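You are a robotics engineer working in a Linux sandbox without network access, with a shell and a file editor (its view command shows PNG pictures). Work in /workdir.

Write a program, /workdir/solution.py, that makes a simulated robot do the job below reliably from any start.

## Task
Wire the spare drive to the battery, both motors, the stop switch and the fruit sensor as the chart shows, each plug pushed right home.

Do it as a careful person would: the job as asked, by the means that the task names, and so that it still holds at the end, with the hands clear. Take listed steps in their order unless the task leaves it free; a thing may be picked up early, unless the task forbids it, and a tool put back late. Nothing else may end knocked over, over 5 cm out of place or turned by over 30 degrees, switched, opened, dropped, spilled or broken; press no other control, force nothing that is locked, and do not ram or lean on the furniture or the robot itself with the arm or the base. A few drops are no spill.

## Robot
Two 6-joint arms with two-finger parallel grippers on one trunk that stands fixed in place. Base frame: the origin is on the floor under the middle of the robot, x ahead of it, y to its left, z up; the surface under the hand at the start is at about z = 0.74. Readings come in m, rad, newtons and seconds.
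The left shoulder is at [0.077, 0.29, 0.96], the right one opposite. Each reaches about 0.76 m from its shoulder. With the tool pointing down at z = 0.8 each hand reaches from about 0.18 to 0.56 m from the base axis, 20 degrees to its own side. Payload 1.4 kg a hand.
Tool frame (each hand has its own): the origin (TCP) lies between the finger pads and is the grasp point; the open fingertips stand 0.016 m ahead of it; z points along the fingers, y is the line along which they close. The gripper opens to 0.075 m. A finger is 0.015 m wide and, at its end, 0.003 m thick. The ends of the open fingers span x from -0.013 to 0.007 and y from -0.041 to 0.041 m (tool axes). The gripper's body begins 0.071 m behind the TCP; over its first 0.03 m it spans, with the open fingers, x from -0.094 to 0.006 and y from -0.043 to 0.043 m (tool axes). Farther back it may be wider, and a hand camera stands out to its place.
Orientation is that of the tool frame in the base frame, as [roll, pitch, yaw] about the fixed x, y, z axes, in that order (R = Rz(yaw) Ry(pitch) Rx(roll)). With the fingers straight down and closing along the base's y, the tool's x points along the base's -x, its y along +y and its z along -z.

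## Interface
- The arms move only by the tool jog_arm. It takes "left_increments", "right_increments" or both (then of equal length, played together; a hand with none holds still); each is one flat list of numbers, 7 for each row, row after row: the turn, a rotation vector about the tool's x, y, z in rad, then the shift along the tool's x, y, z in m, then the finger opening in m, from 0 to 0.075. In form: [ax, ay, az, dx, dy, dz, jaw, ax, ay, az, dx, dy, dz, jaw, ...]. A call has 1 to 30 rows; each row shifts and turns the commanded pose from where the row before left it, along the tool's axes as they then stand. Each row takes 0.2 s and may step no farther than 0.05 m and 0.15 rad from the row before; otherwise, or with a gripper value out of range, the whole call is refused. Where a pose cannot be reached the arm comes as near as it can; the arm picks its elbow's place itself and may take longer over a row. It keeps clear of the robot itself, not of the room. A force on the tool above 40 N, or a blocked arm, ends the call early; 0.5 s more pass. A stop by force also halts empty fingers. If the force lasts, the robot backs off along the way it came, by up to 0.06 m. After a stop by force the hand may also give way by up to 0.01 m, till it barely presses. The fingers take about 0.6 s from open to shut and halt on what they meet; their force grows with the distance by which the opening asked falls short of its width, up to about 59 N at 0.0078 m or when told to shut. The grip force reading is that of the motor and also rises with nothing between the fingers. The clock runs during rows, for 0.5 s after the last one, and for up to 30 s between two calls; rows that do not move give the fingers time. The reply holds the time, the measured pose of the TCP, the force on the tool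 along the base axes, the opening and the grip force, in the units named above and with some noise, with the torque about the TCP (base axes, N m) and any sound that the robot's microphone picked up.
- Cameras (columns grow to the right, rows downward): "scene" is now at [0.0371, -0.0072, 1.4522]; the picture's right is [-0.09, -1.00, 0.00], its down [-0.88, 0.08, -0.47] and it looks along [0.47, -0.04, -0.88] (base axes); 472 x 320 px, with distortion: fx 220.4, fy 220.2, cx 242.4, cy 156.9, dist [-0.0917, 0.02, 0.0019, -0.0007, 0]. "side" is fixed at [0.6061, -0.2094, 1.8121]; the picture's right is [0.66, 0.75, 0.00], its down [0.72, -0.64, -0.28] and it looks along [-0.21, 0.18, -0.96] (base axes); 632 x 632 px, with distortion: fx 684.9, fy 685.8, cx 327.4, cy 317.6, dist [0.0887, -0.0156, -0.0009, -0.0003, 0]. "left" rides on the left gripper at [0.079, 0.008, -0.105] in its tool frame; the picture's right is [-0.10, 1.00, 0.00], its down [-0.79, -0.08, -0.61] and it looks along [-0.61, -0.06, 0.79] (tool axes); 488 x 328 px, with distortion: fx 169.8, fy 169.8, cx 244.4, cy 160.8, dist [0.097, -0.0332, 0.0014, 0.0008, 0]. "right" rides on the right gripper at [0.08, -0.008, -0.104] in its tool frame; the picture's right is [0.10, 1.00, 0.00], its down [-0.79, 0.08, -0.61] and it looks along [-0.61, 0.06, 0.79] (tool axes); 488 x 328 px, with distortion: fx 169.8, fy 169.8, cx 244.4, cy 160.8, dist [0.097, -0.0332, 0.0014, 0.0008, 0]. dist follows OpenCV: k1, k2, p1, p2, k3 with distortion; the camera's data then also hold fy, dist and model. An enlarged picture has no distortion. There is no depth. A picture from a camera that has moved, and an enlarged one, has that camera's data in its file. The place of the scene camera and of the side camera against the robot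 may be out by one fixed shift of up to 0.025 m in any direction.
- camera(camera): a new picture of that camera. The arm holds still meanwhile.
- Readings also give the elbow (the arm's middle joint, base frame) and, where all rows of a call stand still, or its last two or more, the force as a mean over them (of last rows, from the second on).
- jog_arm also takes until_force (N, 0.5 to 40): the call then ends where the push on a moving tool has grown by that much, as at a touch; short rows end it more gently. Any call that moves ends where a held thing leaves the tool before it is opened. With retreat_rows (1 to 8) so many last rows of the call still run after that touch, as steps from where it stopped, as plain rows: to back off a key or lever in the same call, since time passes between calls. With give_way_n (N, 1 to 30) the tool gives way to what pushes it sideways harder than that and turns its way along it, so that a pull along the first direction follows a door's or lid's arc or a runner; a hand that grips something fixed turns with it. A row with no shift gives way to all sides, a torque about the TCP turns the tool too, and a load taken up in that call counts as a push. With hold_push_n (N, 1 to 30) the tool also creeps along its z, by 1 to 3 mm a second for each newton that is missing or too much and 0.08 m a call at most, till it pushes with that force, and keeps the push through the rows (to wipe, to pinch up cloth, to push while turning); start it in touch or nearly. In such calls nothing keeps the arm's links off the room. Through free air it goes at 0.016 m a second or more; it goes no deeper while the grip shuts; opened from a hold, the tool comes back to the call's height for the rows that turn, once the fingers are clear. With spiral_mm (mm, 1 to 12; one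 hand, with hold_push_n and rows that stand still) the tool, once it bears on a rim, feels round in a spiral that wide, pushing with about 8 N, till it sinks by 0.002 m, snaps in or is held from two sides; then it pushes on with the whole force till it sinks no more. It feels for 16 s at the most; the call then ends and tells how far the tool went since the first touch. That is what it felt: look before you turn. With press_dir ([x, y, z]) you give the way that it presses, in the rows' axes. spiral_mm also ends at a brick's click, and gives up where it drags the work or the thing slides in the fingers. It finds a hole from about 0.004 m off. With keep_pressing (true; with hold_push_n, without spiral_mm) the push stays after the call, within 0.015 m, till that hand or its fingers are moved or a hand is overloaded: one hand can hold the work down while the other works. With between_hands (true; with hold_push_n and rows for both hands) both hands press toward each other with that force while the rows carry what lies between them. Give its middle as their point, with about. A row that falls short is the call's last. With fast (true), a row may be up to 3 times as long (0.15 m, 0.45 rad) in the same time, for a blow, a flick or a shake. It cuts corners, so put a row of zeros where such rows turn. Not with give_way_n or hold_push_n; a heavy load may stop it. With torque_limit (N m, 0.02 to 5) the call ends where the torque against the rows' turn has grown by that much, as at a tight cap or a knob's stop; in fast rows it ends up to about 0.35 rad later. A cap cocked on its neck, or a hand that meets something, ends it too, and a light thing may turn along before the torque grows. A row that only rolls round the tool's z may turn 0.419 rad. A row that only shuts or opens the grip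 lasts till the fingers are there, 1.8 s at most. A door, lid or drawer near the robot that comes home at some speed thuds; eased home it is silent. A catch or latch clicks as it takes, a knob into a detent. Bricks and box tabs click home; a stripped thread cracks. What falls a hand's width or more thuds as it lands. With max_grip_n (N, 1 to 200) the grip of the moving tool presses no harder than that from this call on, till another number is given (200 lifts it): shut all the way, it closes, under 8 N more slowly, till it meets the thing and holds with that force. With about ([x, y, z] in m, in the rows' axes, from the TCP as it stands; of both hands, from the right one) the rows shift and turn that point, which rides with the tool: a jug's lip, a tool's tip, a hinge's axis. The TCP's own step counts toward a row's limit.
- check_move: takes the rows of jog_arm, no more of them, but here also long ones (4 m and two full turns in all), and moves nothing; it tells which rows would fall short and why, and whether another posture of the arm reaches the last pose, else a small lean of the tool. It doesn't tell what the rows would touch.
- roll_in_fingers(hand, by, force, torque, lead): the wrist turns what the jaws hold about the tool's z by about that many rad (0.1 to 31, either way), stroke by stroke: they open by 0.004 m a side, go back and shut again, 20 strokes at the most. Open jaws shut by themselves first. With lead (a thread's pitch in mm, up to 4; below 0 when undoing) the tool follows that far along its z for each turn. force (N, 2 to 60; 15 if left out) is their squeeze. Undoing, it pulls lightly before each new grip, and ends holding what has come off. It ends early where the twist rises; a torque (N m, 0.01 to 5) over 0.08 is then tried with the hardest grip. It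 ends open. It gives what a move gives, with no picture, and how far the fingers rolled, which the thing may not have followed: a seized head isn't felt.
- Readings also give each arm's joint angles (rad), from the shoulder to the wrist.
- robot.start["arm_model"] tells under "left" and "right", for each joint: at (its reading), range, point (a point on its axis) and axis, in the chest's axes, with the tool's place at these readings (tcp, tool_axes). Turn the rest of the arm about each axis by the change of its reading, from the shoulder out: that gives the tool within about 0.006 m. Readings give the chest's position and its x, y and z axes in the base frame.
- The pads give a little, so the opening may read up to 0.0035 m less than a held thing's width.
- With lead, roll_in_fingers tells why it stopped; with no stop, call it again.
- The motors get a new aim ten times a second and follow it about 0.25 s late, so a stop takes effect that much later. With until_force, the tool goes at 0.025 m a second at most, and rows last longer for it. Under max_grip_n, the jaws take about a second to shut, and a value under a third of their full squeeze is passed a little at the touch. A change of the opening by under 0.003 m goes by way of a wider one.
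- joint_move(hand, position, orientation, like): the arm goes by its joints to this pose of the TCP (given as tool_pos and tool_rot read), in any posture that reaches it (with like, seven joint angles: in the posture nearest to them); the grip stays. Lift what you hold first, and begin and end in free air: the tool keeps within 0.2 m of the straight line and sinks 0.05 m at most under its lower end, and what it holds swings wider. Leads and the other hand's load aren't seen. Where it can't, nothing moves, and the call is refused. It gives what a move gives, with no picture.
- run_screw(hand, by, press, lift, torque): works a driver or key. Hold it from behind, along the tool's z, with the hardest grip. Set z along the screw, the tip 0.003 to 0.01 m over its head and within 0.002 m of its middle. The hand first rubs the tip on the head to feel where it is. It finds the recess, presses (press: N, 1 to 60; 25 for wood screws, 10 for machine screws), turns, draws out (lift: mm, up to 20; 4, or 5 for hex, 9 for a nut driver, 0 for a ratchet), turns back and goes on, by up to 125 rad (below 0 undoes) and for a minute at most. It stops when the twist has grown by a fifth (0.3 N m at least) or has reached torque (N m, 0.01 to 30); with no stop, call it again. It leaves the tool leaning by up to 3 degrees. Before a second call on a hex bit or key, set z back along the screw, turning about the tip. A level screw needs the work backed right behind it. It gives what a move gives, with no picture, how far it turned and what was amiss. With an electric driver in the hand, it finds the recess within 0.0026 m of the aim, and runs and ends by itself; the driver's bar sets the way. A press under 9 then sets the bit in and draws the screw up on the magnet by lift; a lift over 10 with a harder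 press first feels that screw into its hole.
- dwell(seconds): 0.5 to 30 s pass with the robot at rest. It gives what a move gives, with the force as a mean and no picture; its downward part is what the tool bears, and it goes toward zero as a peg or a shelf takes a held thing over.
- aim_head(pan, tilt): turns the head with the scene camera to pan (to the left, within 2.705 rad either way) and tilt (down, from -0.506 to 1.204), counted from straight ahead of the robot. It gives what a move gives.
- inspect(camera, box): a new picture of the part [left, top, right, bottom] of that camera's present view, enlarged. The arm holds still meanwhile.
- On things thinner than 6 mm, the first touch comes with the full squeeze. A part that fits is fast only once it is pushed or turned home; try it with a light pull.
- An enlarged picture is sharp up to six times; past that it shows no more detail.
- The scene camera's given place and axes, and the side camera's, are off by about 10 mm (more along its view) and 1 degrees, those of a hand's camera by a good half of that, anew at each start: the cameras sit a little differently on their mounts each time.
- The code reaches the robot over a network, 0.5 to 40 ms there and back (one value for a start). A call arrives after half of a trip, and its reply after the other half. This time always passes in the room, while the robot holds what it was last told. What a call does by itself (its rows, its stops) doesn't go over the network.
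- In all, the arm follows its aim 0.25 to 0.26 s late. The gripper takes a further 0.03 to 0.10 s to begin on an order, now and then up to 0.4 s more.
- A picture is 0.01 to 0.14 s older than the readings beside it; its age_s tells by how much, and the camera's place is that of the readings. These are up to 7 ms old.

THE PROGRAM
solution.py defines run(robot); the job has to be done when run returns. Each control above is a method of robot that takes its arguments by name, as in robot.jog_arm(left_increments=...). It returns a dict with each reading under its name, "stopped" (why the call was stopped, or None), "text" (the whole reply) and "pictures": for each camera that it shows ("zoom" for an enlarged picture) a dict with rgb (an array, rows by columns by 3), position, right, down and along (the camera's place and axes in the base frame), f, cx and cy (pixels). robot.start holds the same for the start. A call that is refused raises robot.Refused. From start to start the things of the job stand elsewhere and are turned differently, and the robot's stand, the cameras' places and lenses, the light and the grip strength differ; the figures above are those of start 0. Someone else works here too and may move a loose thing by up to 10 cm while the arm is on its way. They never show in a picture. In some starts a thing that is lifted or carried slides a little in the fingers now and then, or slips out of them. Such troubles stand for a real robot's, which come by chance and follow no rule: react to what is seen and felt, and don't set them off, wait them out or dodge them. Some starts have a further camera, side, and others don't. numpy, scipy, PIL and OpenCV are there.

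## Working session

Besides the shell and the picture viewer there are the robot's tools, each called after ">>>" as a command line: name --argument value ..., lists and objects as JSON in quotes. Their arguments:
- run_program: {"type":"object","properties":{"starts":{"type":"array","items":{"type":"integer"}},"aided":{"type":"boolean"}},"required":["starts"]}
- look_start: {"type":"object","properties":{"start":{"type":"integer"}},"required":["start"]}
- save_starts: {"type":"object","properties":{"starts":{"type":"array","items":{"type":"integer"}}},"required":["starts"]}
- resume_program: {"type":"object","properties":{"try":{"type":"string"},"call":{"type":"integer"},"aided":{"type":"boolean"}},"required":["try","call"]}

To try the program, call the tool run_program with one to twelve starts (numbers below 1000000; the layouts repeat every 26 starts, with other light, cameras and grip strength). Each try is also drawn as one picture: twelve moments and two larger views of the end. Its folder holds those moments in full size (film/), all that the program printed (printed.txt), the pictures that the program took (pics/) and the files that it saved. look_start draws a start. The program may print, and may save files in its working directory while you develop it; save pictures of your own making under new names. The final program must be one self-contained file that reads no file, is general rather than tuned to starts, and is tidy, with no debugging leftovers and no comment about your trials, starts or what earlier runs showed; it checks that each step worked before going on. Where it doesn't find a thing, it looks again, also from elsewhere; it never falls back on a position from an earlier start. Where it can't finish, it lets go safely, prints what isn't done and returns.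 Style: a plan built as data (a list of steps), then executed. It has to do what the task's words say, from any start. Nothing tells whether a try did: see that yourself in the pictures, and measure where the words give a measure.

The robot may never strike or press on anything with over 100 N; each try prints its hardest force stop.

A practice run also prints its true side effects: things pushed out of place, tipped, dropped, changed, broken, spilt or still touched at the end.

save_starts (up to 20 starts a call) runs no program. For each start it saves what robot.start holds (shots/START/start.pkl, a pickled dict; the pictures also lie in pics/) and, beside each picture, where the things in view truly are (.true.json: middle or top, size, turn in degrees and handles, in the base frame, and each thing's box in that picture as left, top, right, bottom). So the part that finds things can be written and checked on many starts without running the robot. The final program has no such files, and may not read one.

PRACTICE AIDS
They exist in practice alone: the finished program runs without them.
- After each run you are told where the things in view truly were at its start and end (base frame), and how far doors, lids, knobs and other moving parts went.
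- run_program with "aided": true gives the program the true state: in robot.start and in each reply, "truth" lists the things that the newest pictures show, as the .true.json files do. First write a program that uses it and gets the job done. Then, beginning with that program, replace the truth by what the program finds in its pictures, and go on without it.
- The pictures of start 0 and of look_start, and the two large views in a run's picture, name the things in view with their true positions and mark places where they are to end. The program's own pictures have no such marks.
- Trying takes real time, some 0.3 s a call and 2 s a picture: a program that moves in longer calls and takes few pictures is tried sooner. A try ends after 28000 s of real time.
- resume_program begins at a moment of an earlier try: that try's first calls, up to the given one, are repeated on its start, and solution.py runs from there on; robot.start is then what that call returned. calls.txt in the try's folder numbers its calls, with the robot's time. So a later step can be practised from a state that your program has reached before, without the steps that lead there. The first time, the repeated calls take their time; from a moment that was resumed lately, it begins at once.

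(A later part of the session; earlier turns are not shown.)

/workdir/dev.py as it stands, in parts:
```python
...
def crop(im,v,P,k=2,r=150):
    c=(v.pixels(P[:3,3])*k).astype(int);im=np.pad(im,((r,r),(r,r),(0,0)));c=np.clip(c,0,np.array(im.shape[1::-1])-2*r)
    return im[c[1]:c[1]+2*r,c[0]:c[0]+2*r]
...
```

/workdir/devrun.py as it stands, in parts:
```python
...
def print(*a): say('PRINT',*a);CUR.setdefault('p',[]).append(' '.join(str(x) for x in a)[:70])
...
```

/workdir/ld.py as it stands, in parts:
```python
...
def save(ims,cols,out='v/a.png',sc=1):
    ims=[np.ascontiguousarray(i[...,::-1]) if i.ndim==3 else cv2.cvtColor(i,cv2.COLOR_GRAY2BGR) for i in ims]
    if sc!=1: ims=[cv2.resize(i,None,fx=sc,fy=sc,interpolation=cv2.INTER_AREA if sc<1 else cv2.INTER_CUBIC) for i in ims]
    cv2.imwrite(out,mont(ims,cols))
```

View /workdir/ends_046.png

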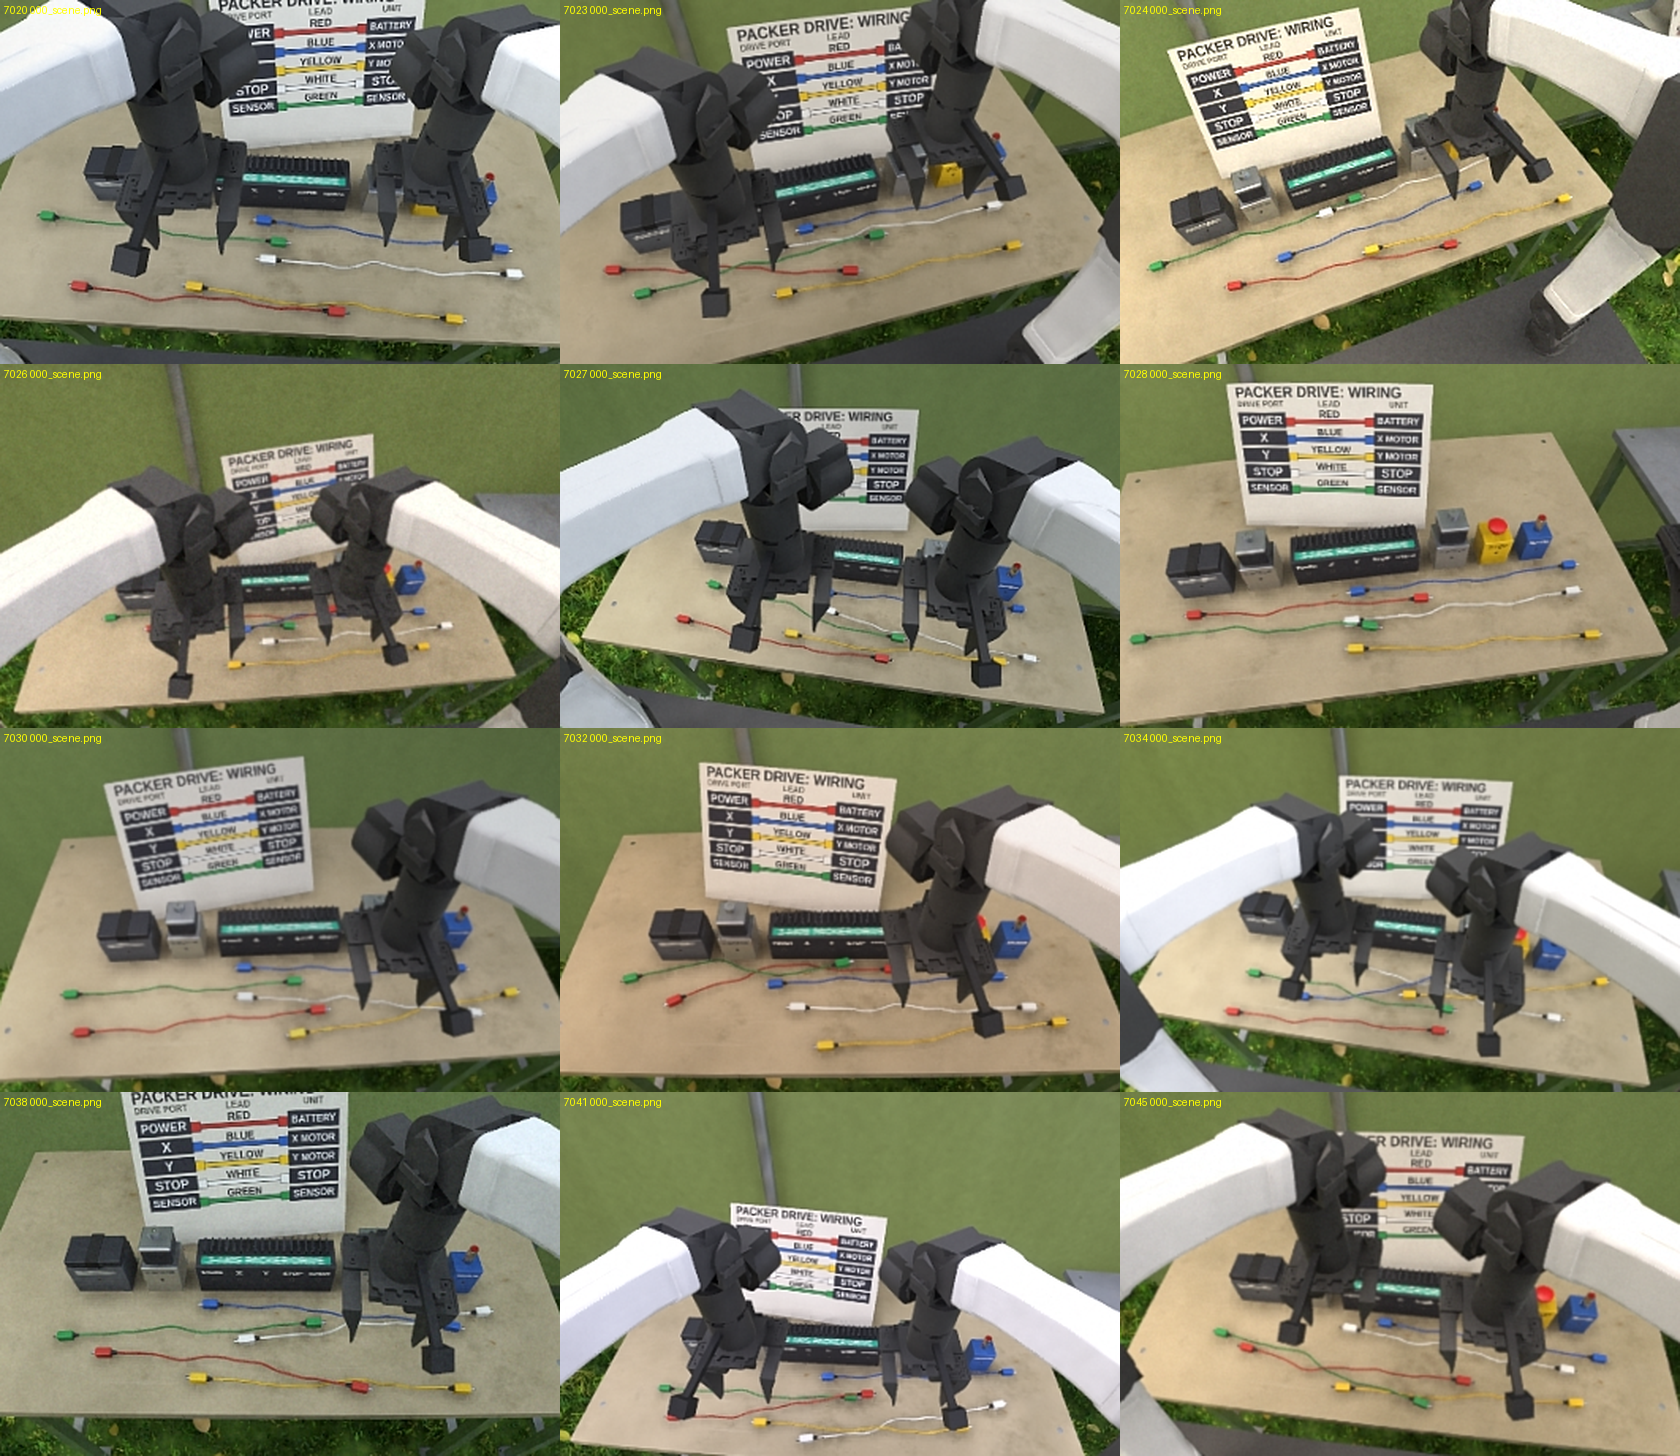

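```bash
cd /workdir && python - <<'E'
import glob, os
from PIL import Image, ImageDraw
tiles=[]
for d in sorted(glob.glob('runs/046_start*')):
    f=sorted(glob.glob(d+'/film/*.png'))[-1]
    im=Image.open(f).convert('RGB')
    w,h=im.size
    im=im.crop((int(w*.12),0,int(w*.92),int(h*.76))).resize((560,364),Image.LANCZOS)
    ImageDraw.Draw(im).text((4,4),d[-4:]+' '+os.path.basename(f),fill=(255,255,0))
    tiles.append(im)
M=Image.new('RGB',(560*3,364*4))
for i,t in enumerate(tiles): M.paste(t,((i%3)*560,(i//3)*364))
M.save('ends_046b.png')
E
sed -n 1455,1761p solution.py
```

```text
def grip_width(roll):
    """The opening read with a plug that stands in the fingers rolled by so much."""
    return 0.0145 * (abs(np.cos(roll)) + abs(np.sin(roll))) + 0.0006


class Worker:
    """Carries out one move. `held` is the plug's pose in the tool's frame."""

    def __init__(self, move, free_sockets):
        self.move, self.hand, self.free_sockets = move, move.hand, free_sockets
        self.colour = move.plug.colour
        self.held = None

    def take(self):
        """Comes down on the plug, looking at it anew on the way, and grips it."""
        hand, plug, grasp = self.hand, self.move.plug.pose, self.move.grasp
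        hand.jaw = grasp.opening
        hand.move(*hand.way_to(raised(grasp_pose(plug, grasp), HOVER)))
        doubt = np.array([0.2, 0.1, 0.12, 0.007, 0.007, 0.003])
        for height, within in ((0.03, 0.004), (0.016, 0.002), (0, 0.0015)):
            plug = hand.sight_plug(self.colour, plug, doubt)
            if plug is None:
                raise Setback(f"the {self.colour} plug is not where it was seen")
            doubt = np.array([0.1, 0.05, 0.05, 0.003, 0.002, 0.002])
            hand.settle(raised(grasp_pose(plug, grasp), height), within)
        hand.grip(0)
        roll = (gap(hand.tool @ inv(squared(grasp)), plug)[0] + np.pi / 4) % (np.pi / 2) - np.pi / 4
        width = hand.read("grip_width")
        if not 0.013 < width < grip_width(abs(roll) + 0.05) + 0.0015:
            raise Setback(f"the fingers did not shut on the {self.colour} plug alone")
        self.held = inv(squared(grasp)) @ turn(x=roll if width > grip_width(0.1) else 0)

    def check_hold(self, doubt=spread(0.05, 0.003)):
        """Sees how the plug sits in the fingers now."""
        hand = self.hand
        for scale in (1, 3) if hand.read("grip_width") > 0.012 else ():
            plug = hand.sight_plug(self.colour, hand.tool @ self.held, scale * doubt)
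            if plug is not None:
                self.held = inv(hand.tool) @ plug
                return
        raise Setback(f"the {self.colour} plug is not properly in the fingers")

    def tool_for(self, plug):
        """The tool's pose, with its fingers side by side, that puts the plug in line with this."""
        axis = self.held[:3, 0]
        up = unit_length(np.cross(axis, [0, 1, 0]))
        return plug @ inv(pose(np.column_stack([axis, np.cross(up, axis), up]), self.held[:3, 3]))

    def carry(self, goal):
        """Draws the plug out from under what lies on it, lifts it and brings it to this pose."""
        hand, path = self.hand, []
        if (self.move.plug.covered > 0).any():
            path.append(shift(*-0.03 * (hand.tool @ self.held)[:3, 0]) @ raised(hand.tool, 0.003))
        path.append(raised(path[-1] if path else hand.tool, 0.02))
        middle, (x, y, _) = apply(path[-1] @ self.held, [(0, 0, 0), (-0.025, 0, 0)])
        lift = [np.clip(x, -0.14, CLEAR_OF_ROW), y, CARRY_HEIGHT] - middle
        hand.move(*path, shift(*lift) @ path[-1])
        if self.move.hoist:
            self.hoist(self.tool_for(goal))
        else:
            hand.move(self.tool_for(goal))

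    def hoist(self, goal):
        """Lifts the whole lead, lands its lower plug and pays the cable out in an arc."""
        hand, (draw, foot, _, landing) = self.hand, self.move.hoist
        hand.move(shift(y=draw) @ hand.tool, self.aloft(foot), self.aloft(landing), rest=10)
        touchdown = shift(z=LEAD_LENGTH + 0.02 - HOIST_HEIGHT) @ self.aloft(landing)
        hand.move(touchdown, shift(z=0.07) @ touchdown @ nudge(gap(touchdown, goal) / 2), goal)

    def aloft(self, place):
        """The tool's pose at which the lead hangs free over this place."""
        tool = self.hand.aloft(place)
        return shift(*(tool[:3, 3] - apply(tool @ self.held, [-0.09, 0, 0]))[:2]) @ tool

    def set_down(self, spot):
        self.hand.move(self.tool_for(pose(spot[:3, :3], (*spot[:2, 3], CARRY_HEIGHT))))
        self.hand.settle(self.tool_for(shift(z=0.002) @ spot), 0.003)
        self.let_go()

    def let_go(self):
        hand = self.hand
        hand.relax()
        hand.grip(hand.jaw or max(PLAIN.opening, hand.read("grip_width") + 0.01))
        self.held = None
        hand.move(raised(hand.tool, 0.03))

    def give_up(self):
        """Lets go of the plug safely: in its socket, at its spot, or else on the table below."""
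        hand = self.hand
        hand.relax()
        if self.held is not None and hand.read("grip_width") > 0.012 and not self.is_in():
            plug = level(hand.tool @ self.held)
            x, y, _ = plug[:3, 3]
            below = pose(plug[:3, :3], (min(x, CLEAR_OF_ROW), y, PLUG_HALF[2]))
            for spot in (self.move.spot, below)[self.move.spot is None:]:
                with suppress(Setback):
                    hand.relax()
                    hand.move(shift(min(0, CLEAR_OF_ROW - x)) @ hand.tool)
                    return self.set_down(spot)
        self.let_go()

    def pin(self):
        """How deep the pin's tip is in the socket, and how far from its middle in y and z."""
        tip = apply(self.hand.tool @ self.held, [PIN_TIP, 0, 0]) - SOCKETS[self.move.socket].place
        return tip[0], tip[1:]

    def is_in(self):
        return self.move.socket is not None and self.pin()[0] > PIN_LENGTH / 2

    def at_depth(self, depth):
        return self.tool_for(seated(self.move.socket, PIN_LENGTH - depth))

    def face_socket(self, doubt, reaches):
        """Makes sure where the hand is before the socket."""
        views = self.hand.look_at_row()
        self.hand.drift = np.eye(4)
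        self.hand.take_bearings(views, self.free_sockets, doubt, reaches)

    def sight_pin(self):
        self.hand.take_bearings([self.hand.look()], self.free_sockets, spread(0.008, 0.002))
        return self.pin()

    def push(self, depth, force, **options):
        """Draws the pin to this depth and adds a force to it, given in the bench's axes."""
        hand = self.hand
        angles = hand.solve(self.at_depth(depth), hand.angles)[0]
        hand.press(angles, apply(self.held, [PIN_TIP, 0, 0]), force @ hand.tool[:3, :3], **options)

    def creep_up(self):
        """Brings the pin up to the socket in short steps, so that no joint has to turn back."""
        for depth in (-0.018, -0.012, -0.007):
            self.hand.move(self.at_depth(depth))
        self.check_hold()
        depth, aside = self.sight_pin()
        for _ in range(10):
            ahead = min(depth + 0.003, 0.002) if norm(aside) < 0.002 else min(depth, -0.001)
            self.hand.move(self.at_depth(ahead))
            depth, aside = self.pin()
            if depth > 0.0005 and norm(aside) < 0.0025:
                return

    def enter(self):
        """Presses the pin lightly into the socket's mouth; tells whether it has gone in."""
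        depth, aside = self.sight_pin()
        for force in ENTERING_FORCES:
            if norm(aside) > 0.0045:
                break
            inward = -0.6 * aside / max(norm(aside), 0.0015)
            self.push(max(depth, 0) + 0.003, force * np.r_[1, inward])
            depth, aside = self.sight_pin()
            if depth > 0.0028 and norm(aside) < 0.001 or depth > 0.004 and norm(aside) < 0.0025:
                return True
        return False

    def seat(self):
        """Pushes the plug home, harder each time until it snaps in or is seen to be there."""
        way = [float(part) for part in self.held[:3, 0]]
        for force in SEATING_FORCES:
            with suppress(Setback):
                self.push(PIN_LENGTH, np.array([11, 0, 0]), rest=8, hold_push_n=force,
                          press_dir=way, keep_pressing=True)
            if "snap" in self.hand.reply["text"]:
                return True
            self.hand.relax()
            self.check_hold()
            if self.sight_pin()[0] > PIN_LENGTH - 0.001:
                break
        return self.is_in()

    def insert(self):
        hand, socket = self.hand, self.move.socket
        self.carry(shift(CLEAR_OF_ROW, SOCKETS[socket].place[1], CARRY_HEIGHT))
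        self.check_hold(np.array([0.12, 0.12, 0.05, 0.004, 0.002, 0.003]))
        home = self.at_depth(PIN_LENGTH)
        if clearance(home, 0.016, []) < 0.001 or not hand.reaches(home):
            raise Setback(f"the {self.colour} plug sits askew in the fingers")
        for search in [(spread(0.02, 0.005), NEAR_SEARCH), (spread(0.03, 0.01), WIDE_SEARCH)] * 2:
            hand.move(self.at_depth(-0.025))
            self.face_socket(*search)
            self.creep_up()
            if self.enter() and self.seat():
                return self.let_go()
            hand.relax()
        raise Setback(f"the {self.colour} plug does not enter the {socket}")

    def press_home(self):
        self.check_hold()
        self.face_socket(spread(0.02, 0.005), NEAR_SEARCH)
        self.seat()
        self.let_go()

    def lay_down(self):
        self.carry(shift(z=CARRY_HEIGHT - PLUG_HALF[2]) @ self.move.spot)
        self.set_down(self.move.spot)


# ---------------------------------------------------------------- the job

MOVES_PER_LEAD = 10


class Job:
    """The steps of the plan.

    `tried` holds the sockets that a plug has been brought to, `home` those where one was last
    seen home. `survey` is None once a move has made it out of date.
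    """

    def __init__(self, robot):
        self.robot = robot
        self.hands = [Hand(robot, "left"), Hand(robot, "right")]
        self.overview, self.survey = None, None
        self.tried, self.home = set(), set()
        self.lifted, self.failed = [], []

    def find_bench(self):
        for hand in self.hands:
            hand.park()
        self.overview = Overview(self.robot)

    def calibrate(self):
        for hand in self.hands:
            hand.calibrate(self.overview.bench)
            hand.park()

    def fetch(self, colour):
        self.work_on(colour, Planner.fetching)

    def wire(self, colour):
        """Wires this lead, having made sure that those before it in the chart are still home."""
        for lead in LEAD_COLOURS[:LEAD_COLOURS.index(colour) + 1]:
            self.work_on(lead, Planner.wiring)

    def check(self):
        """Goes over all leads again and mends what is not home."""
        for lead in 2 * LEAD_COLOURS:
            self.work_on(lead, Planner.wiring)
        self.look()

    def look(self):
        self.survey = self.survey or self.overview.survey(self.tried)
        self.home = {socket for socket, short in self.survey.gaps.items() if short <= HOME_WITHIN}
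        return self.survey

    def look_for(self, colour):
        """Surveys the table; if this lead lacks a plug to go on with, also by the hands."""
        loose, gaps, _ = self.look()
        if not set(CHART[colour]) <= set(gaps) and all(plug.colour != colour for plug in loose):
            finds = [find for hand in self.hands for find in search_table(hand, gaps)]
            loose = loose + [plug for plug in likeliest(finds, gaps) if plug.colour == colour]
        return self.survey._replace(loose=loose)

    def work_on(self, colour, next_move):
        """Looks and moves by turns until the planner has nothing more to do for this lead."""
        for _ in range(MOVES_PER_LEAD):
            planner = Planner(self.hands, self.look_for(colour), self.lifted, self.failed)
            move = next_move(planner, colour)
            if move is None:
                return
            self.perform(move)

    def perform(self, move):
        """Carries out a move and parks the hand."""
        worker = Worker(move, set(SOCKETS) - set(self.survey.gaps))
        self.survey = None
        if move.action == "insert":
            self.tried.add(move.socket)
        try:
            worker.take()
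            self.lifted.append(move.plug.colour)
            getattr(worker, move.action)()
        except Setback as setback:
            print(f"Setback with the {move.plug.colour} lead: {setback}.")
            self.failed.append(move)
            with suppress(Setback):
                worker.give_up()
        move.hand.park()


PLAN = [
    (Job.find_bench,),
    (Job.calibrate,),
    (Job.fetch, "blue"),
    (Job.fetch, "yellow"),
    (Job.wire, "red"),
    (Job.wire, "blue"),
    (Job.fetch, "white"),
    (Job.fetch, "green"),
    (Job.wire, "yellow"),
    (Job.wire, "white"),
    (Job.wire, "green"),
    (Job.check,),
]


def run(robot):
    job = Job(robot)
    try:
        for step, *arguments in PLAN:
            step(job, *arguments)
    except Setback as setback:
        print(f"Giving up: {setback}.")
    undone = [socket for socket in SOCKETS if socket not in job.home]
    print(f"Not done: no plug is home in the {', '.join(undone)}." if undone else
          "All ten plugs are home.")
```

View /workdir/ends_046b.png

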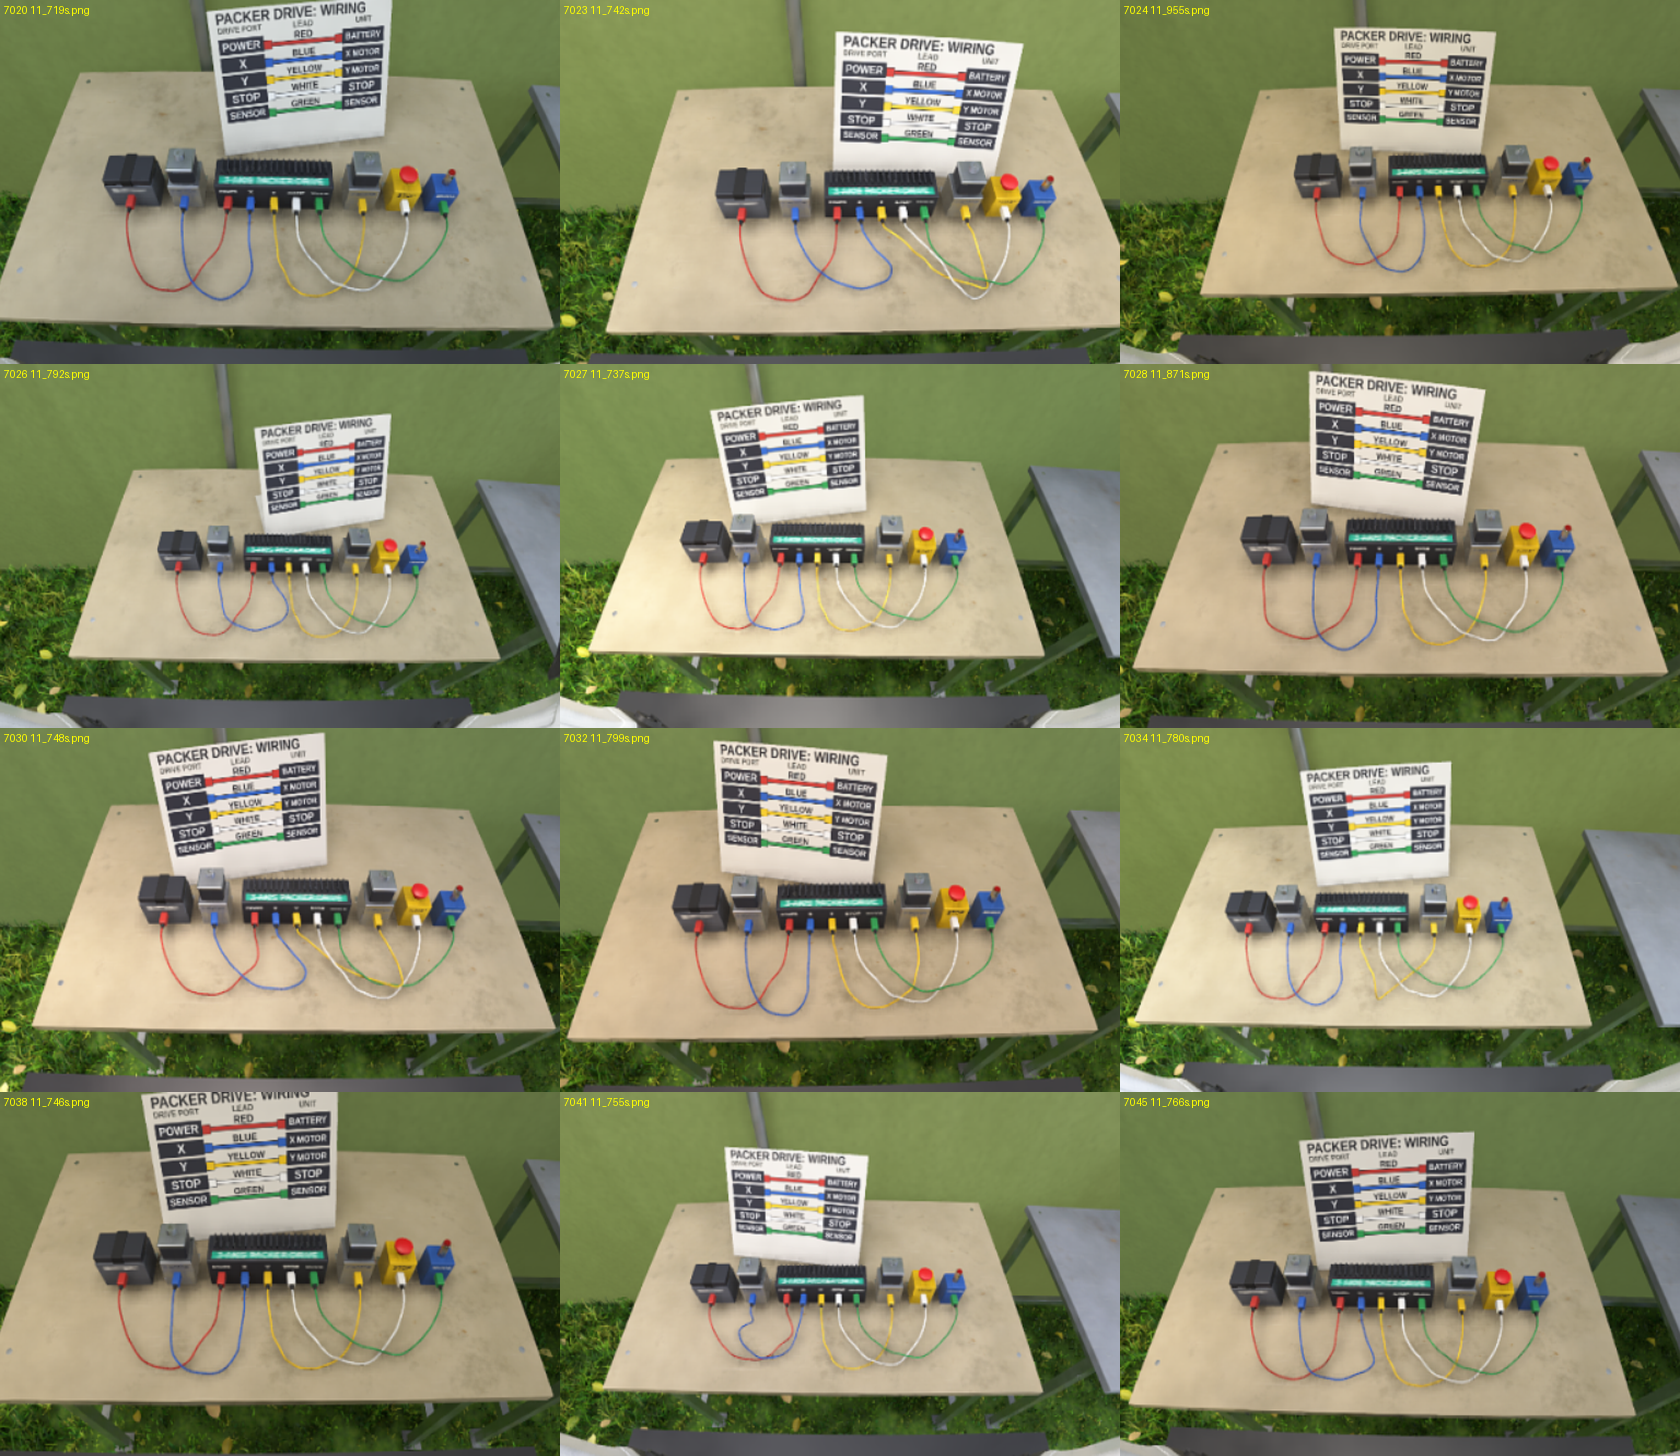

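```bash
cd /workdir && head -3 runs/046_start7032/calls.txt | cut -c1-260; echo; for d in runs/046_start*; do echo "$d snap=$(grep -ci snap $d/calls.txt) thud=$(grep -ci thud $d/calls.txt) left_tool=$(grep -ciE 'slip|left the|leaves' $d/calls.txt) stopped=$(grep -ci 'stopped\|blocked' $d/calls.txt) same=$(cmp -s $d/solution.py solution.py && echo yes)"; done; grep -n "HOME_WITHIN =\|SEATING_FORCES =\|PIN_LENGTH" solution.py | head -4; sed -n 600,668p solution.py; cat lg.sh; cat devrun.py | head -60
```

```text
1 3.8 s jog_arm
2 8.5 s jog_arm
3 9.5 s aim_head

runs/046_start7020 snap=0 thud=0 left_tool=0 stopped=0 same=yes
runs/046_start7023 snap=0 thud=0 left_tool=0 stopped=0 same=yes
runs/046_start7024 snap=0 thud=0 left_tool=0 stopped=0 same=yes
runs/046_start7026 snap=0 thud=0 left_tool=0 stopped=0 same=yes
runs/046_start7027 snap=0 thud=0 left_tool=0 stopped=0 same=yes
runs/046_start7028 snap=0 thud=0 left_tool=0 stopped=0 same=yes
runs/046_start7030 snap=0 thud=0 left_tool=0 stopped=0 same=yes
runs/046_start7032 snap=0 thud=0 left_tool=0 stopped=0 same=yes
runs/046_start7034 snap=0 thud=0 left_tool=0 stopped=0 same=yes
runs/046_start7038 snap=0 thud=0 left_tool=0 stopped=0 same=yes
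runs/046_start7041 snap=0 thud=0 left_tool=0 stopped=0 same=yes
runs/046_start7045 snap=0 thud=0 left_tool=0 stopped=0 same=yes
909:HOME_WITHIN = 0.002
1452:PIN_LENGTH = PIN_TIP - PLUG_HALF[0]
1454:SEATING_FORCES = (14, 18, 23)
1564:        return self.move.socket is not None and self.pin()[0] > PIN_LENGTH / 2
    def read(self, name):
        return np.array(self.reply[f"{self.side}_{name}"])

    def take_in(self, reply):
        self.reply = reply
        rotation = Rotation.from_euler("xyz", self.read("tool_rot")).as_matrix()
        self.told_tool = pose(rotation, self.read("tool_pos"))
        self.motors = self.chain.solve(self.told_tool, self.read("joint angles")[JOINTS])[0]

    def increments(self, rows):
        return {f"{self.side}_increments": [float(v) for row in rows for v in (*row, self.jaw)]}

    def play(self, commands, rest, pace=1, **options):
        """Leads the command through lists of joint angles, `pace` rows or more to each; rests."""
        commands = [self.motors + self.lead] + commands
        aims = [self.chain.tool(commands[0])]
        for command in commands[1:]:
            aims += stages(aims[-1], self.chain.tool(command), ROW_TURN, ROW_SHIFT, pace)
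        rows = rows_through(aims) + [np.zeros(6)] * rest
        for at in range(0, len(rows), 30):
            try:
                self.take_in(self.robot.jog_arm(**self.increments(rows[at:at + 30]), **options))
            except self.robot.Refused as refusal:
                raise Setback(str(refusal)) from refusal
            if self.reply["stopped"] or "out of reach" in self.reply["text"]:
                self.lead = np.zeros(6)
                raise Setback(self.reply["stopped"] or f"the {self.side} arm falls short")
        self.lead = commands[-1] - self.motors

    def follow(self, path, rest=2, pace=1):
        """Goes through free air by these joint angles, each command ahead by the friction."""
        commands, ahead, start = [], self.motors + self.lead - self.angles, self.motors
        for before, angles in zip([self.angles] + path, path):
            way = np.sign(angles - before) * (abs(angles - before) > 0.001)
            ahead = np.where(way, way * (FRICTION + SLACK), ahead)
            commands.append(np.clip(angles + ahead, self.chain.low, self.chain.high))
        self.play(commands, rest, pace)
        if abs(self.lead).max() > 0.2:
            self.lead = np.zeros(6)
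            raise Setback(f"the {self.side} arm is held back")
        slid = way * (self.motors - start) > 0.003
        self.lead += 0.6 * slid * (way * FRICTION - self.lead)
        self.lead = np.clip(self.lead, -1.5 * FRICTION, 1.5 * FRICTION)

    def grip(self, opening):
        self.jaw = opening
        self.play([], rest=3)

    def twists(self, point, force, moment=np.zeros(3)):
        """How far the commands lead the motors while the arm exerts this force at this point."""
        tool, pivots, axes = self.chain.links(self.motors)
        return (np.cross(axes, apply(tool, point) - pivots) @ force + axes @ moment) / STIFFNESS

    def press(self, angles, point, force, **options):
        """Draws toward these angles and adds a force, given like its point in the tool's frame.

        The joints are soft, so each is wound up by just its share of the load: that pushes
        without bending the wrist.
        """
        ahead = (FRICTION + SLACK) * np.clip((angles - self.angles) / 0.003, -1, 1)
        load = self.twists(point, self.told_tool[:3, :3] @ force)
        self.play([angles + ahead + load], **{"rest": 2, "pace": 3, **options})

    def relax(self):
        """Takes the load off the joints, going by the force that their motors feel."""
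        for _ in range(4):
            wound = -self.twists(np.zeros(3), self.read("ft_force"), self.read("moment"))
            if (abs(wound) < FRICTION + 0.035).all():
                break
#!/bin/bash
grep -v "  pin\|  push\|relaxed\|weak find\|   plug \|gripped\|   width\|heard: snap" runs/$(printf %03d $1)_start$2/log.txt | sed 's/Trying again: //;s/(the readings are.*//;s/  */ /g' | cut -c1-150 | sed -n "${3:-1,100}p"

# ======== dev logging
import pickle,time,traceback,builtins
np.set_printoptions(precision=4, suppress=True, linewidth=170)
LOG=[];TXT=[];T0=time.process_time();CUR={}
def say(*a): TXT.append(' '.join(str(x) for x in a))
def print(*a): say('PRINT',*a);CUR.setdefault('p',[]).append(' '.join(str(x) for x in a)[:70])
def six(P): g=gap(np.eye(4),P);return np.r_[np.degrees(g[:3]),g[3:]*1e3].round(1)
def pk(v): return dict(jpg=cv2.imencode('.jpg',v.rgb.astype(np.uint8)[...,::-1],[1,97,cv2.IMWRITE_JPEG_SAMPLING_FACTOR,cv2.IMWRITE_JPEG_SAMPLING_FACTOR_444])[1],f=v.f,centre=v.centre,blind=cv2.imencode('.png',v.blind)[1])
def wrap(owner,name,after=None,before=None):
    f=owner[name] if isinstance(owner,dict) else getattr(owner,name)
    def g(*a,**k):
        if before: before(*a,**k)
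        r=f(*a,**k)
        if after: after(r,*a,**k)
        return r
    if isinstance(owner,dict): owner[name]=g
    else: setattr(owner,name,g)
GL=globals()
def _sp(r,*a): CUR['score']=max(CUR.get('score',-1),r[1])
def _fp(r,*a):
    if r[1]>CUR.get('share',0): CUR['share']=r[1];CUR['fit']=r[0]
wrap(GL,'search_plug',_sp);wrap(GL,'fit_plug',_fp)
def _find(r,view,colours,colour,guess,doubt):
    LOG.append(dict(k='plug',n=len(TXT),colour=colour,guess=guess,doubt=doubt,found=r,fit=CUR.get('fit'),score=CUR['score'],share=CUR.get('share'),tint=colours.tint,**pk(view)))
    if r is None or CUR['score']<.45 or CUR['share']<.7: say('    weak find',len(LOG)-1,colour,'%.2f %.2f'%(CUR['score'],CUR.get('share',0)),r is not None)
wrap(GL,'find_plug',_find,lambda *a:CUR.update(score=-1,share=0))
def _loc(r,views,camera,prior,doubt,names,reaches):
    CUR['ns']=len(r[1])
    if CUR.get('rows'): LOG.append(dict(k='row',n=len(TXT),views=[pk(v) for v in views],guess=prior,doubt=doubt,names=set(names),found=r[0],sockets=r[1]))
wrap(GL,'locate_camera',_loc)
def _cal(r,h,b):
    say('cal',h.side,len(h.fixes),np.degrees(h.errors[:9]).round(1),(h.errors[9:12]*1e3).round(1),h.errors[12:]);CUR['rows']=h.side=='right'
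wrap(Hand,'calibrate',_cal)
def _take(h,reply):
    CUR['t']=reply.get('time_s',0)
    for l in reply.get('text','').split('\n'):
        if any(w in l for w in('sound','heard','click','thud','stopped','out of reach')): say('   TEXT',l)
wrap(Arm,'take_in',before=_take)
def _sur(r,ov,filled):
    say('survey t=%.0f cpu=%.0f'%(CUR['t'],time.process_time()-T0),[round(float(v)*1e3,1) for v in r.gaps.values()],set(filled)-set(r.gaps) or '',len(r.loose),'MISSING' if len(r.loose)+len(r.gaps)<10 else '')
    LOG.append(dict(k='survey',n=len(TXT),loose=[tuple(p) for p in r.loose],gaps=r.gaps,place=ov.place,tint=ov.colours.tint,views=CUR.pop('tiles'),leads={k:cv2.imencode('.png',(v*255).astype(np.uint8))[1] for k,v in r.leads.items()}))
wrap(Overview,'survey',_sur)
wrap(GL,'spot_plugs',before=lambda view,camera,maps,strip:CUR.setdefault('tiles',[]).append(pk(view)))
def _perf(job,m):
    LOG.append(dict(k='hands',bench=job.hands[0].rough_bench,errors=[h.errors for h in job.hands]))
    say('MOVE call',CUR.get('calls'),m.action,m.hand.side,m.plug.colour,six(m.plug.pose).round().astype(int),'cov',(m.plug.covered*1e3).round().astype(int),'grasp %.1f'%m.grasp.cost,'->',m.socket,None if m.spot is None else six(m.spot)[2:5].round().astype(int),m.hoist and (np.r_[m.hoist.draw,m.hoist.foot[1],m.hoist.landing[:2]]*1e3).round().astype(int));CUR['moves']=CUR.get('moves','')+(m.plug.colour[0].upper() if m.action=='insert' else m.plug.colour[0])
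wrap(Job,'perform',before=_perf)
wrap(Hand,'sight_plug',lambda r,h,c,g,d:CUR.get('taking') and r is not None and say('   plug',six(r),'tool z %.1f'%(h.tool[2,3]*1e3)))
wrap(Worker,'take',lambda r,w,*a:(CUR.update(taking=0),say('   gripped',w.hand.read('grip_width'),six(w.hand.tool)[3:])),lambda *a:CUR.update(taking=1))
def _pin(w): d,a=w.pin();return (np.r_[d,a]*1e3).round(1)
wrap(Worker,'sight_pin',lambda r,w:say('   pin',CUR['pre'],'->',_pin(w),'F',w.hand.read('ft_force'),CUR['ns']),lambda w:CUR.update(pre=_pin(w)))
wrap(Worker,'face_socket',lambda r,w,*a:say('   pin face',CUR['pre'],'->',_pin(w),CUR['ns']),lambda w,*a:CUR.update(pre=_pin(w)))
wrap(Worker,'check_hold',lambda r,w,*a:say('   pin held',six(w.held@PLAIN.tool)))
wrap(Worker,'creep_up',lambda r,w:say('   pin creep',CUR.pop('steps')),lambda w:CUR.update(steps=[],w=w))
wrap(Hand,'move',lambda r,h,*a,**k:'steps' in CUR and CUR['steps'].append(_pin(CUR['w']).tolist()))
wrap(Worker,'push',before=lambda w,d,f,**k:say('   push',f.round(1),k.get('hold_push_n','')))
wrap(Worker,'enter',lambda r,w:r or say('   NO ENTRY'))
wrap(Worker,'let_go',before=lambda w:CUR.update(taking=0))
wrap(Worker,'give_up',before=lambda w:CUR.pop('steps',0))
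```

```bash
cd /workdir && python - <<'E'
for s in (7032,7041):
    L=[l.split() for l in open(f'runs/046_start{s}/calls.txt')]
    out=[];pt=0
    for l in L:
        t=float(l[1]); out.append((int(l[0]),t,t-pt,l[3])); pt=t
    print('==',s)
    # a run of >=4 jog_arm calls after a picture and before the next survey = seat, relax, open, rise, park
    i=0
    while i<len(out):
        if out[i][3]=='jog_arm':
            j=i
            while j<len(out) and out[j][3] in('jog_arm','dwell','joint_move'): j+=1
            if j-i>=4 and j<len(out) and out[j][3] in ('inspect','aim_head','camera'):
                print(out[i][0],'t=%.0f'%out[i][1],' '.join('%.1f'%o[2] for o in out[i:j]),'->',[o[3][:4] for o in out[j:j+3]])
            i=j
        else: i+=1
E
ls runs/046_start7032/pics | tail -5; ls runs/046_start7032/pics | wc -l; sed -n 905,935p solution.py; sed -n 1044,1073p solution.py
```

```text
== 7032
107 t=108 1.7 1.3 1.5 6.7 2.8 5.5 -> ['insp', 'jog_', 'insp']
128 t=139 2.9 1.5 1.1 1.3 5.8 -> ['insp', 'insp', 'insp']
148 t=162 1.7 1.1 1.4 1.7 4.1 -> ['insp', 'jog_', 'insp']
168 t=183 2.8 1.5 1.3 1.4 4.9 -> ['insp', 'insp', 'insp']
192 t=209 1.6 1.1 1.2 1.1 1.1 1.3 2.1 6.6 5.5 6.2 1.1 2.7 1.4 1.3 6.6 -> ['insp', 'insp', 'insp']
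224 t=263 1.8 1.1 1.1 1.2 1.1 -> ['insp', 'jog_', 'jog_']
230 t=270 1.8 1.1 1.1 1.1 1.3 1.6 6.6 5.5 5.6 -> ['insp', 'jog_', 'insp']
248 t=300 1.3 1.1 1.1 1.1 -> ['insp', 'jog_', 'insp']
255 t=308 3.0 1.5 1.3 1.1 5.7 4.3 -> ['insp', 'insp', 'insp']
276 t=337 1.7 1.1 1.4 1.9 4.0 -> ['insp', 'jog_', 'insp']
296 t=358 2.9 1.6 1.3 1.1 5.1 -> ['insp', 'insp', 'insp']
318 t=384 1.7 1.1 1.2 1.3 1.7 6.6 0.9 6.6 1.1 1.1 2.7 1.4 1.4 6.5 1.2 -> ['insp', 'insp', 'insp']
349 t=432 1.7 1.3 1.5 6.6 1.5 6.6 1.1 1.1 2.7 1.2 1.3 1.3 6.6 -> ['insp', 'insp', 'insp']
384 t=484 1.8 1.3 1.9 6.6 1.7 5.9 -> ['insp', 'jog_', 'insp']
399 t=508 1.2 1.1 1.2 1.1 1.1 1.1 1.1 1.1 1.2 1.1 -> ['insp', 'jog_', 'insp']
414 t=525 2.9 1.5 1.3 1.1 6.0 4.1 -> ['insp', 'insp', 'insp']
434 t=554 2.3 1.2 1.1 1.3 1.5 4.2 -> ['insp', 'jog_', 'insp']
455 t=577 2.9 1.5 1.1 1.3 5.2 -> ['insp', 'insp', 'insp']
479 t=602 1.8 1.3 1.5 6.6 1.3 5.6 -> ['insp', 'jog_', 'insp']
500 t=631 2.7 1.6 1.3 1.3 5.6 4.1 -> ['insp', 'insp', 'insp']
521 t=661 1.7 1.3 1.5 4.4 -> ['insp', 'jog_', 'insp']
540 t=681 2.8 1.5 1.3 1.2 4.9 -> ['insp', 'insp', 'insp']
561 t=704 1.7 1.1 1.1 1.1 1.3 1.6 6.5 0.9 5.5 -> ['insp', 'jog_', 'insp']
585 t=736 2.8 1.5 1.5 1.1 5.7 -> ['insp', 'insp', 'insp']
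606 t=761 1.7 1.1 1.1 1.2 1.1 1.3 1.5 3.3 -> ['insp', 'jog_', 'insp']
623 t=778 1.2 1.1 1.1 1.1 1.1 1.2 -> ['insp', 'jog_', 'insp']
634 t=790 2.7 1.6 1.3 1.3 4.9 -> ['insp', 'insp', 'insp']
== 7041
107 t=109 1.7 1.3 1.8 6.7 6.6 1.3 5.5 -> ['insp', 'jog_', 'insp']
128 t=144 2.9 1.5 1.1 1.1 5.4 -> ['insp', 'insp', 'insp']
149 t=168 1.7 1.3 1.8 3.7 -> ['insp', 'jog_', 'insp']
162 t=181 1.2 1.1 1.2 1.1 -> ['insp', 'jog_', 'insp']
169 t=189 2.8 1.6 1.3 1.3 5.2 -> ['insp', 'insp', 'insp']
190 t=212 1.7 1.1 1.2 1.1 -> ['insp', 'jog_', 'jog_']
195 t=217 1.7 1.1 1.1 1.1 1.2 1.3 1.9 6.6 2.3 6.5 1.0 1.2 2.7 1.1 1.2 1.3 1.1 6.4 -> ['insp', 'insp', 'insp']
231 t=270 1.8 1.2 1.1 1.1 1.3 2.0 6.6 4.7 5.6 -> ['insp', 'jog_', 'insp']
255 t=307 2.9 1.5 1.3 1.4 5.8 -> ['insp', 'insp', 'insp']
276 t=334 1.7 1.2 1.1 1.1 1.2 1.3 1.9 4.8 -> ['insp', 'jog_', 'insp']
293 t=353 1.3 1.1 1.1 1.1 -> ['insp', 'jog_', 'insp']
300 t=361 2.9 1.5 1.3 1.2 5.2 -> ['insp', 'insp', 'insp']
322 t=386 1.8 1.1 1.2 1.1 1.1 -> ['insp', 'jog_', 'jog_']
328 t=392 1.8 1.1 1.2 1.1 1.1 1.5 1.6 6.5 2.0 6.6 1.1 1.2 2.7 1.3 1.4 6.5 -> ['insp', 'insp', 'insp']
364 t=443 1.8 1.3 1.6 6.6 5.8 5.5 -> ['insp', 'jog_', 'insp']
385 t=478 2.9 1.5 1.3 1.3 5.6 3.8 -> ['insp', 'insp', 'insp']
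407 t=506 1.7 1.3 1.5 3.8 -> ['insp', 'jog_', 'insp']
420 t=519 1.3 1.1 1.2 1.1 1.1 1.1 1.1 1.2 1.1 1.1 -> ['insp', 'jog_', 'insp']
435 t=536 2.9 1.6 1.3 1.3 5.4 -> ['insp', 'insp', 'insp']
459 t=560 1.7 1.1 1.4 1.5 6.6 1.5 5.6 -> ['insp', 'jog_', 'insp']
475 t=585 1.3 1.1 1.1 1.1 1.2 1.1 -> ['insp', 'jog_', 'insp']
484 t=595 2.8 1.6 1.3 1.3 6.4 -> ['insp', 'insp', 'insp']
506 t=622 1.7 1.3 1.6 3.9 -> ['insp', 'jog_', 'insp']
525 t=642 2.8 1.5 1.1 1.3 5.0 -> ['insp', 'insp', 'insp']
549 t=667 1.8 1.3 1.7 6.6 1.1 5.6 -> ['insp', 'jog_', 'insp']
564 t=689 1.2 1.1 1.1 1.1 1.2 -> ['insp', 'jog_', 'insp']
574 t=700 2.8 1.5 1.1 1.3 6.0 -> ['insp', 'insp', 'insp']
596 t=725 1.7 1.3 1.5 3.8 -> ['insp', 'jog_', 'insp']
615 t=745 2.8 1.5 1.3 1.3 5.2 -> ['insp', 'insp', 'insp']
691_zoom.png
692_zoom.json
692_zoom.png
693_zoom.json
693_zoom.png
462
MAP_X = np.arange(TABLE_FRONT, 0.08, 0.001)
MAP_Y = np.arange(-TABLE_HALF_WIDTH, TABLE_HALF_WIDTH, 0.001)
STRIPS = np.array_split(MAP_Y, 4)
ALONG_PLUG = np.arange(-0.03, 0.0251, 0.002)
HOME_WITHIN = 0.002

# A loose plug; `covered` lists the places along it where another lead lies over it.
Plug = namedtuple("Plug", "colour pose covered")
# The loose plugs, the gap before each plug in a socket, and for each lead a map of where it lies.
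Survey = namedtuple("Survey", "loose gaps leads")
# A cable's points from above, how far along it each is, and the lead that lies over it, if any.
Course = namedtuple("Course", "points run under")


def seated(socket, short=0.0):
    """The pose of a plug in this socket that is `short` of home."""
    return shift(*SOCKETS[socket].place) @ shift(-PLUG_HALF[0] - short)


def sight_gap(view, camera, colours, socket):
    """How far the plug in this socket is from home, or None if there is none in it."""
    guess = inv(camera) @ seated(socket, 0.002)
    doubt = np.array([0.25, 0.01, 0.01, 0.003, 0.0002, 0.0001])
    found = find_plug(view, colours, COLOUR_AT[socket], guess, doubt)
    if found is None:
        return None
    x, y, z = (inv(seated(socket)) @ camera @ found)[:3, 3]
    return -x if np.hypot(y, z) < 0.003 else None


def bounds(strip):

    def look(self, points):
        return self.camera.look(apply(inv(self.place), points))

    def gap_at(self, socket, view):
        """The gap before the plug in this socket; looks closer unless it is plainly home."""
        short = sight_gap(view, self.place, self.colours, socket)
        if short is None or short > HOME_WITHIN / 2:
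            view = self.look(apply(seated(socket), corners(0, 0.03)))
            short = sight_gap(view, self.place, self.colours, socket)
        return short

    def survey(self, filled):
        """Looks at the sockets that should be `filled`, and at everything on the table."""
        views = [self.look(bounds(strip)) for strip in STRIPS]
        ends = [strip[-1] for strip in STRIPS]
        gaps = {socket: self.gap_at(socket, views[np.searchsorted(ends, SOCKETS[socket].place[1])])
                for socket in sorted(filled)}
        gaps = {socket: short for socket, short in gaps.items() if short is not None}
        found, flats = [], []
        for view, strip in zip(views, STRIPS):
            mask_standing(view, self.place, gaps)
            maps = self.colours.maps(view.rgb)
            found += spot_plugs(view, self.place, maps, strip)
            maps["white"] *= self.colours.outshines_table(view.rgb)
            flats.append(flatten(view, self.place, maps, strip, 0.003))
        leads = {name: np.clip(3 * np.hstack([flat[name] for flat in flats]) - 0.7, 0, 1)
                 for name in LEAD_COLOURS}
        return Survey(likeliest(found, gaps), gaps, leads)
```

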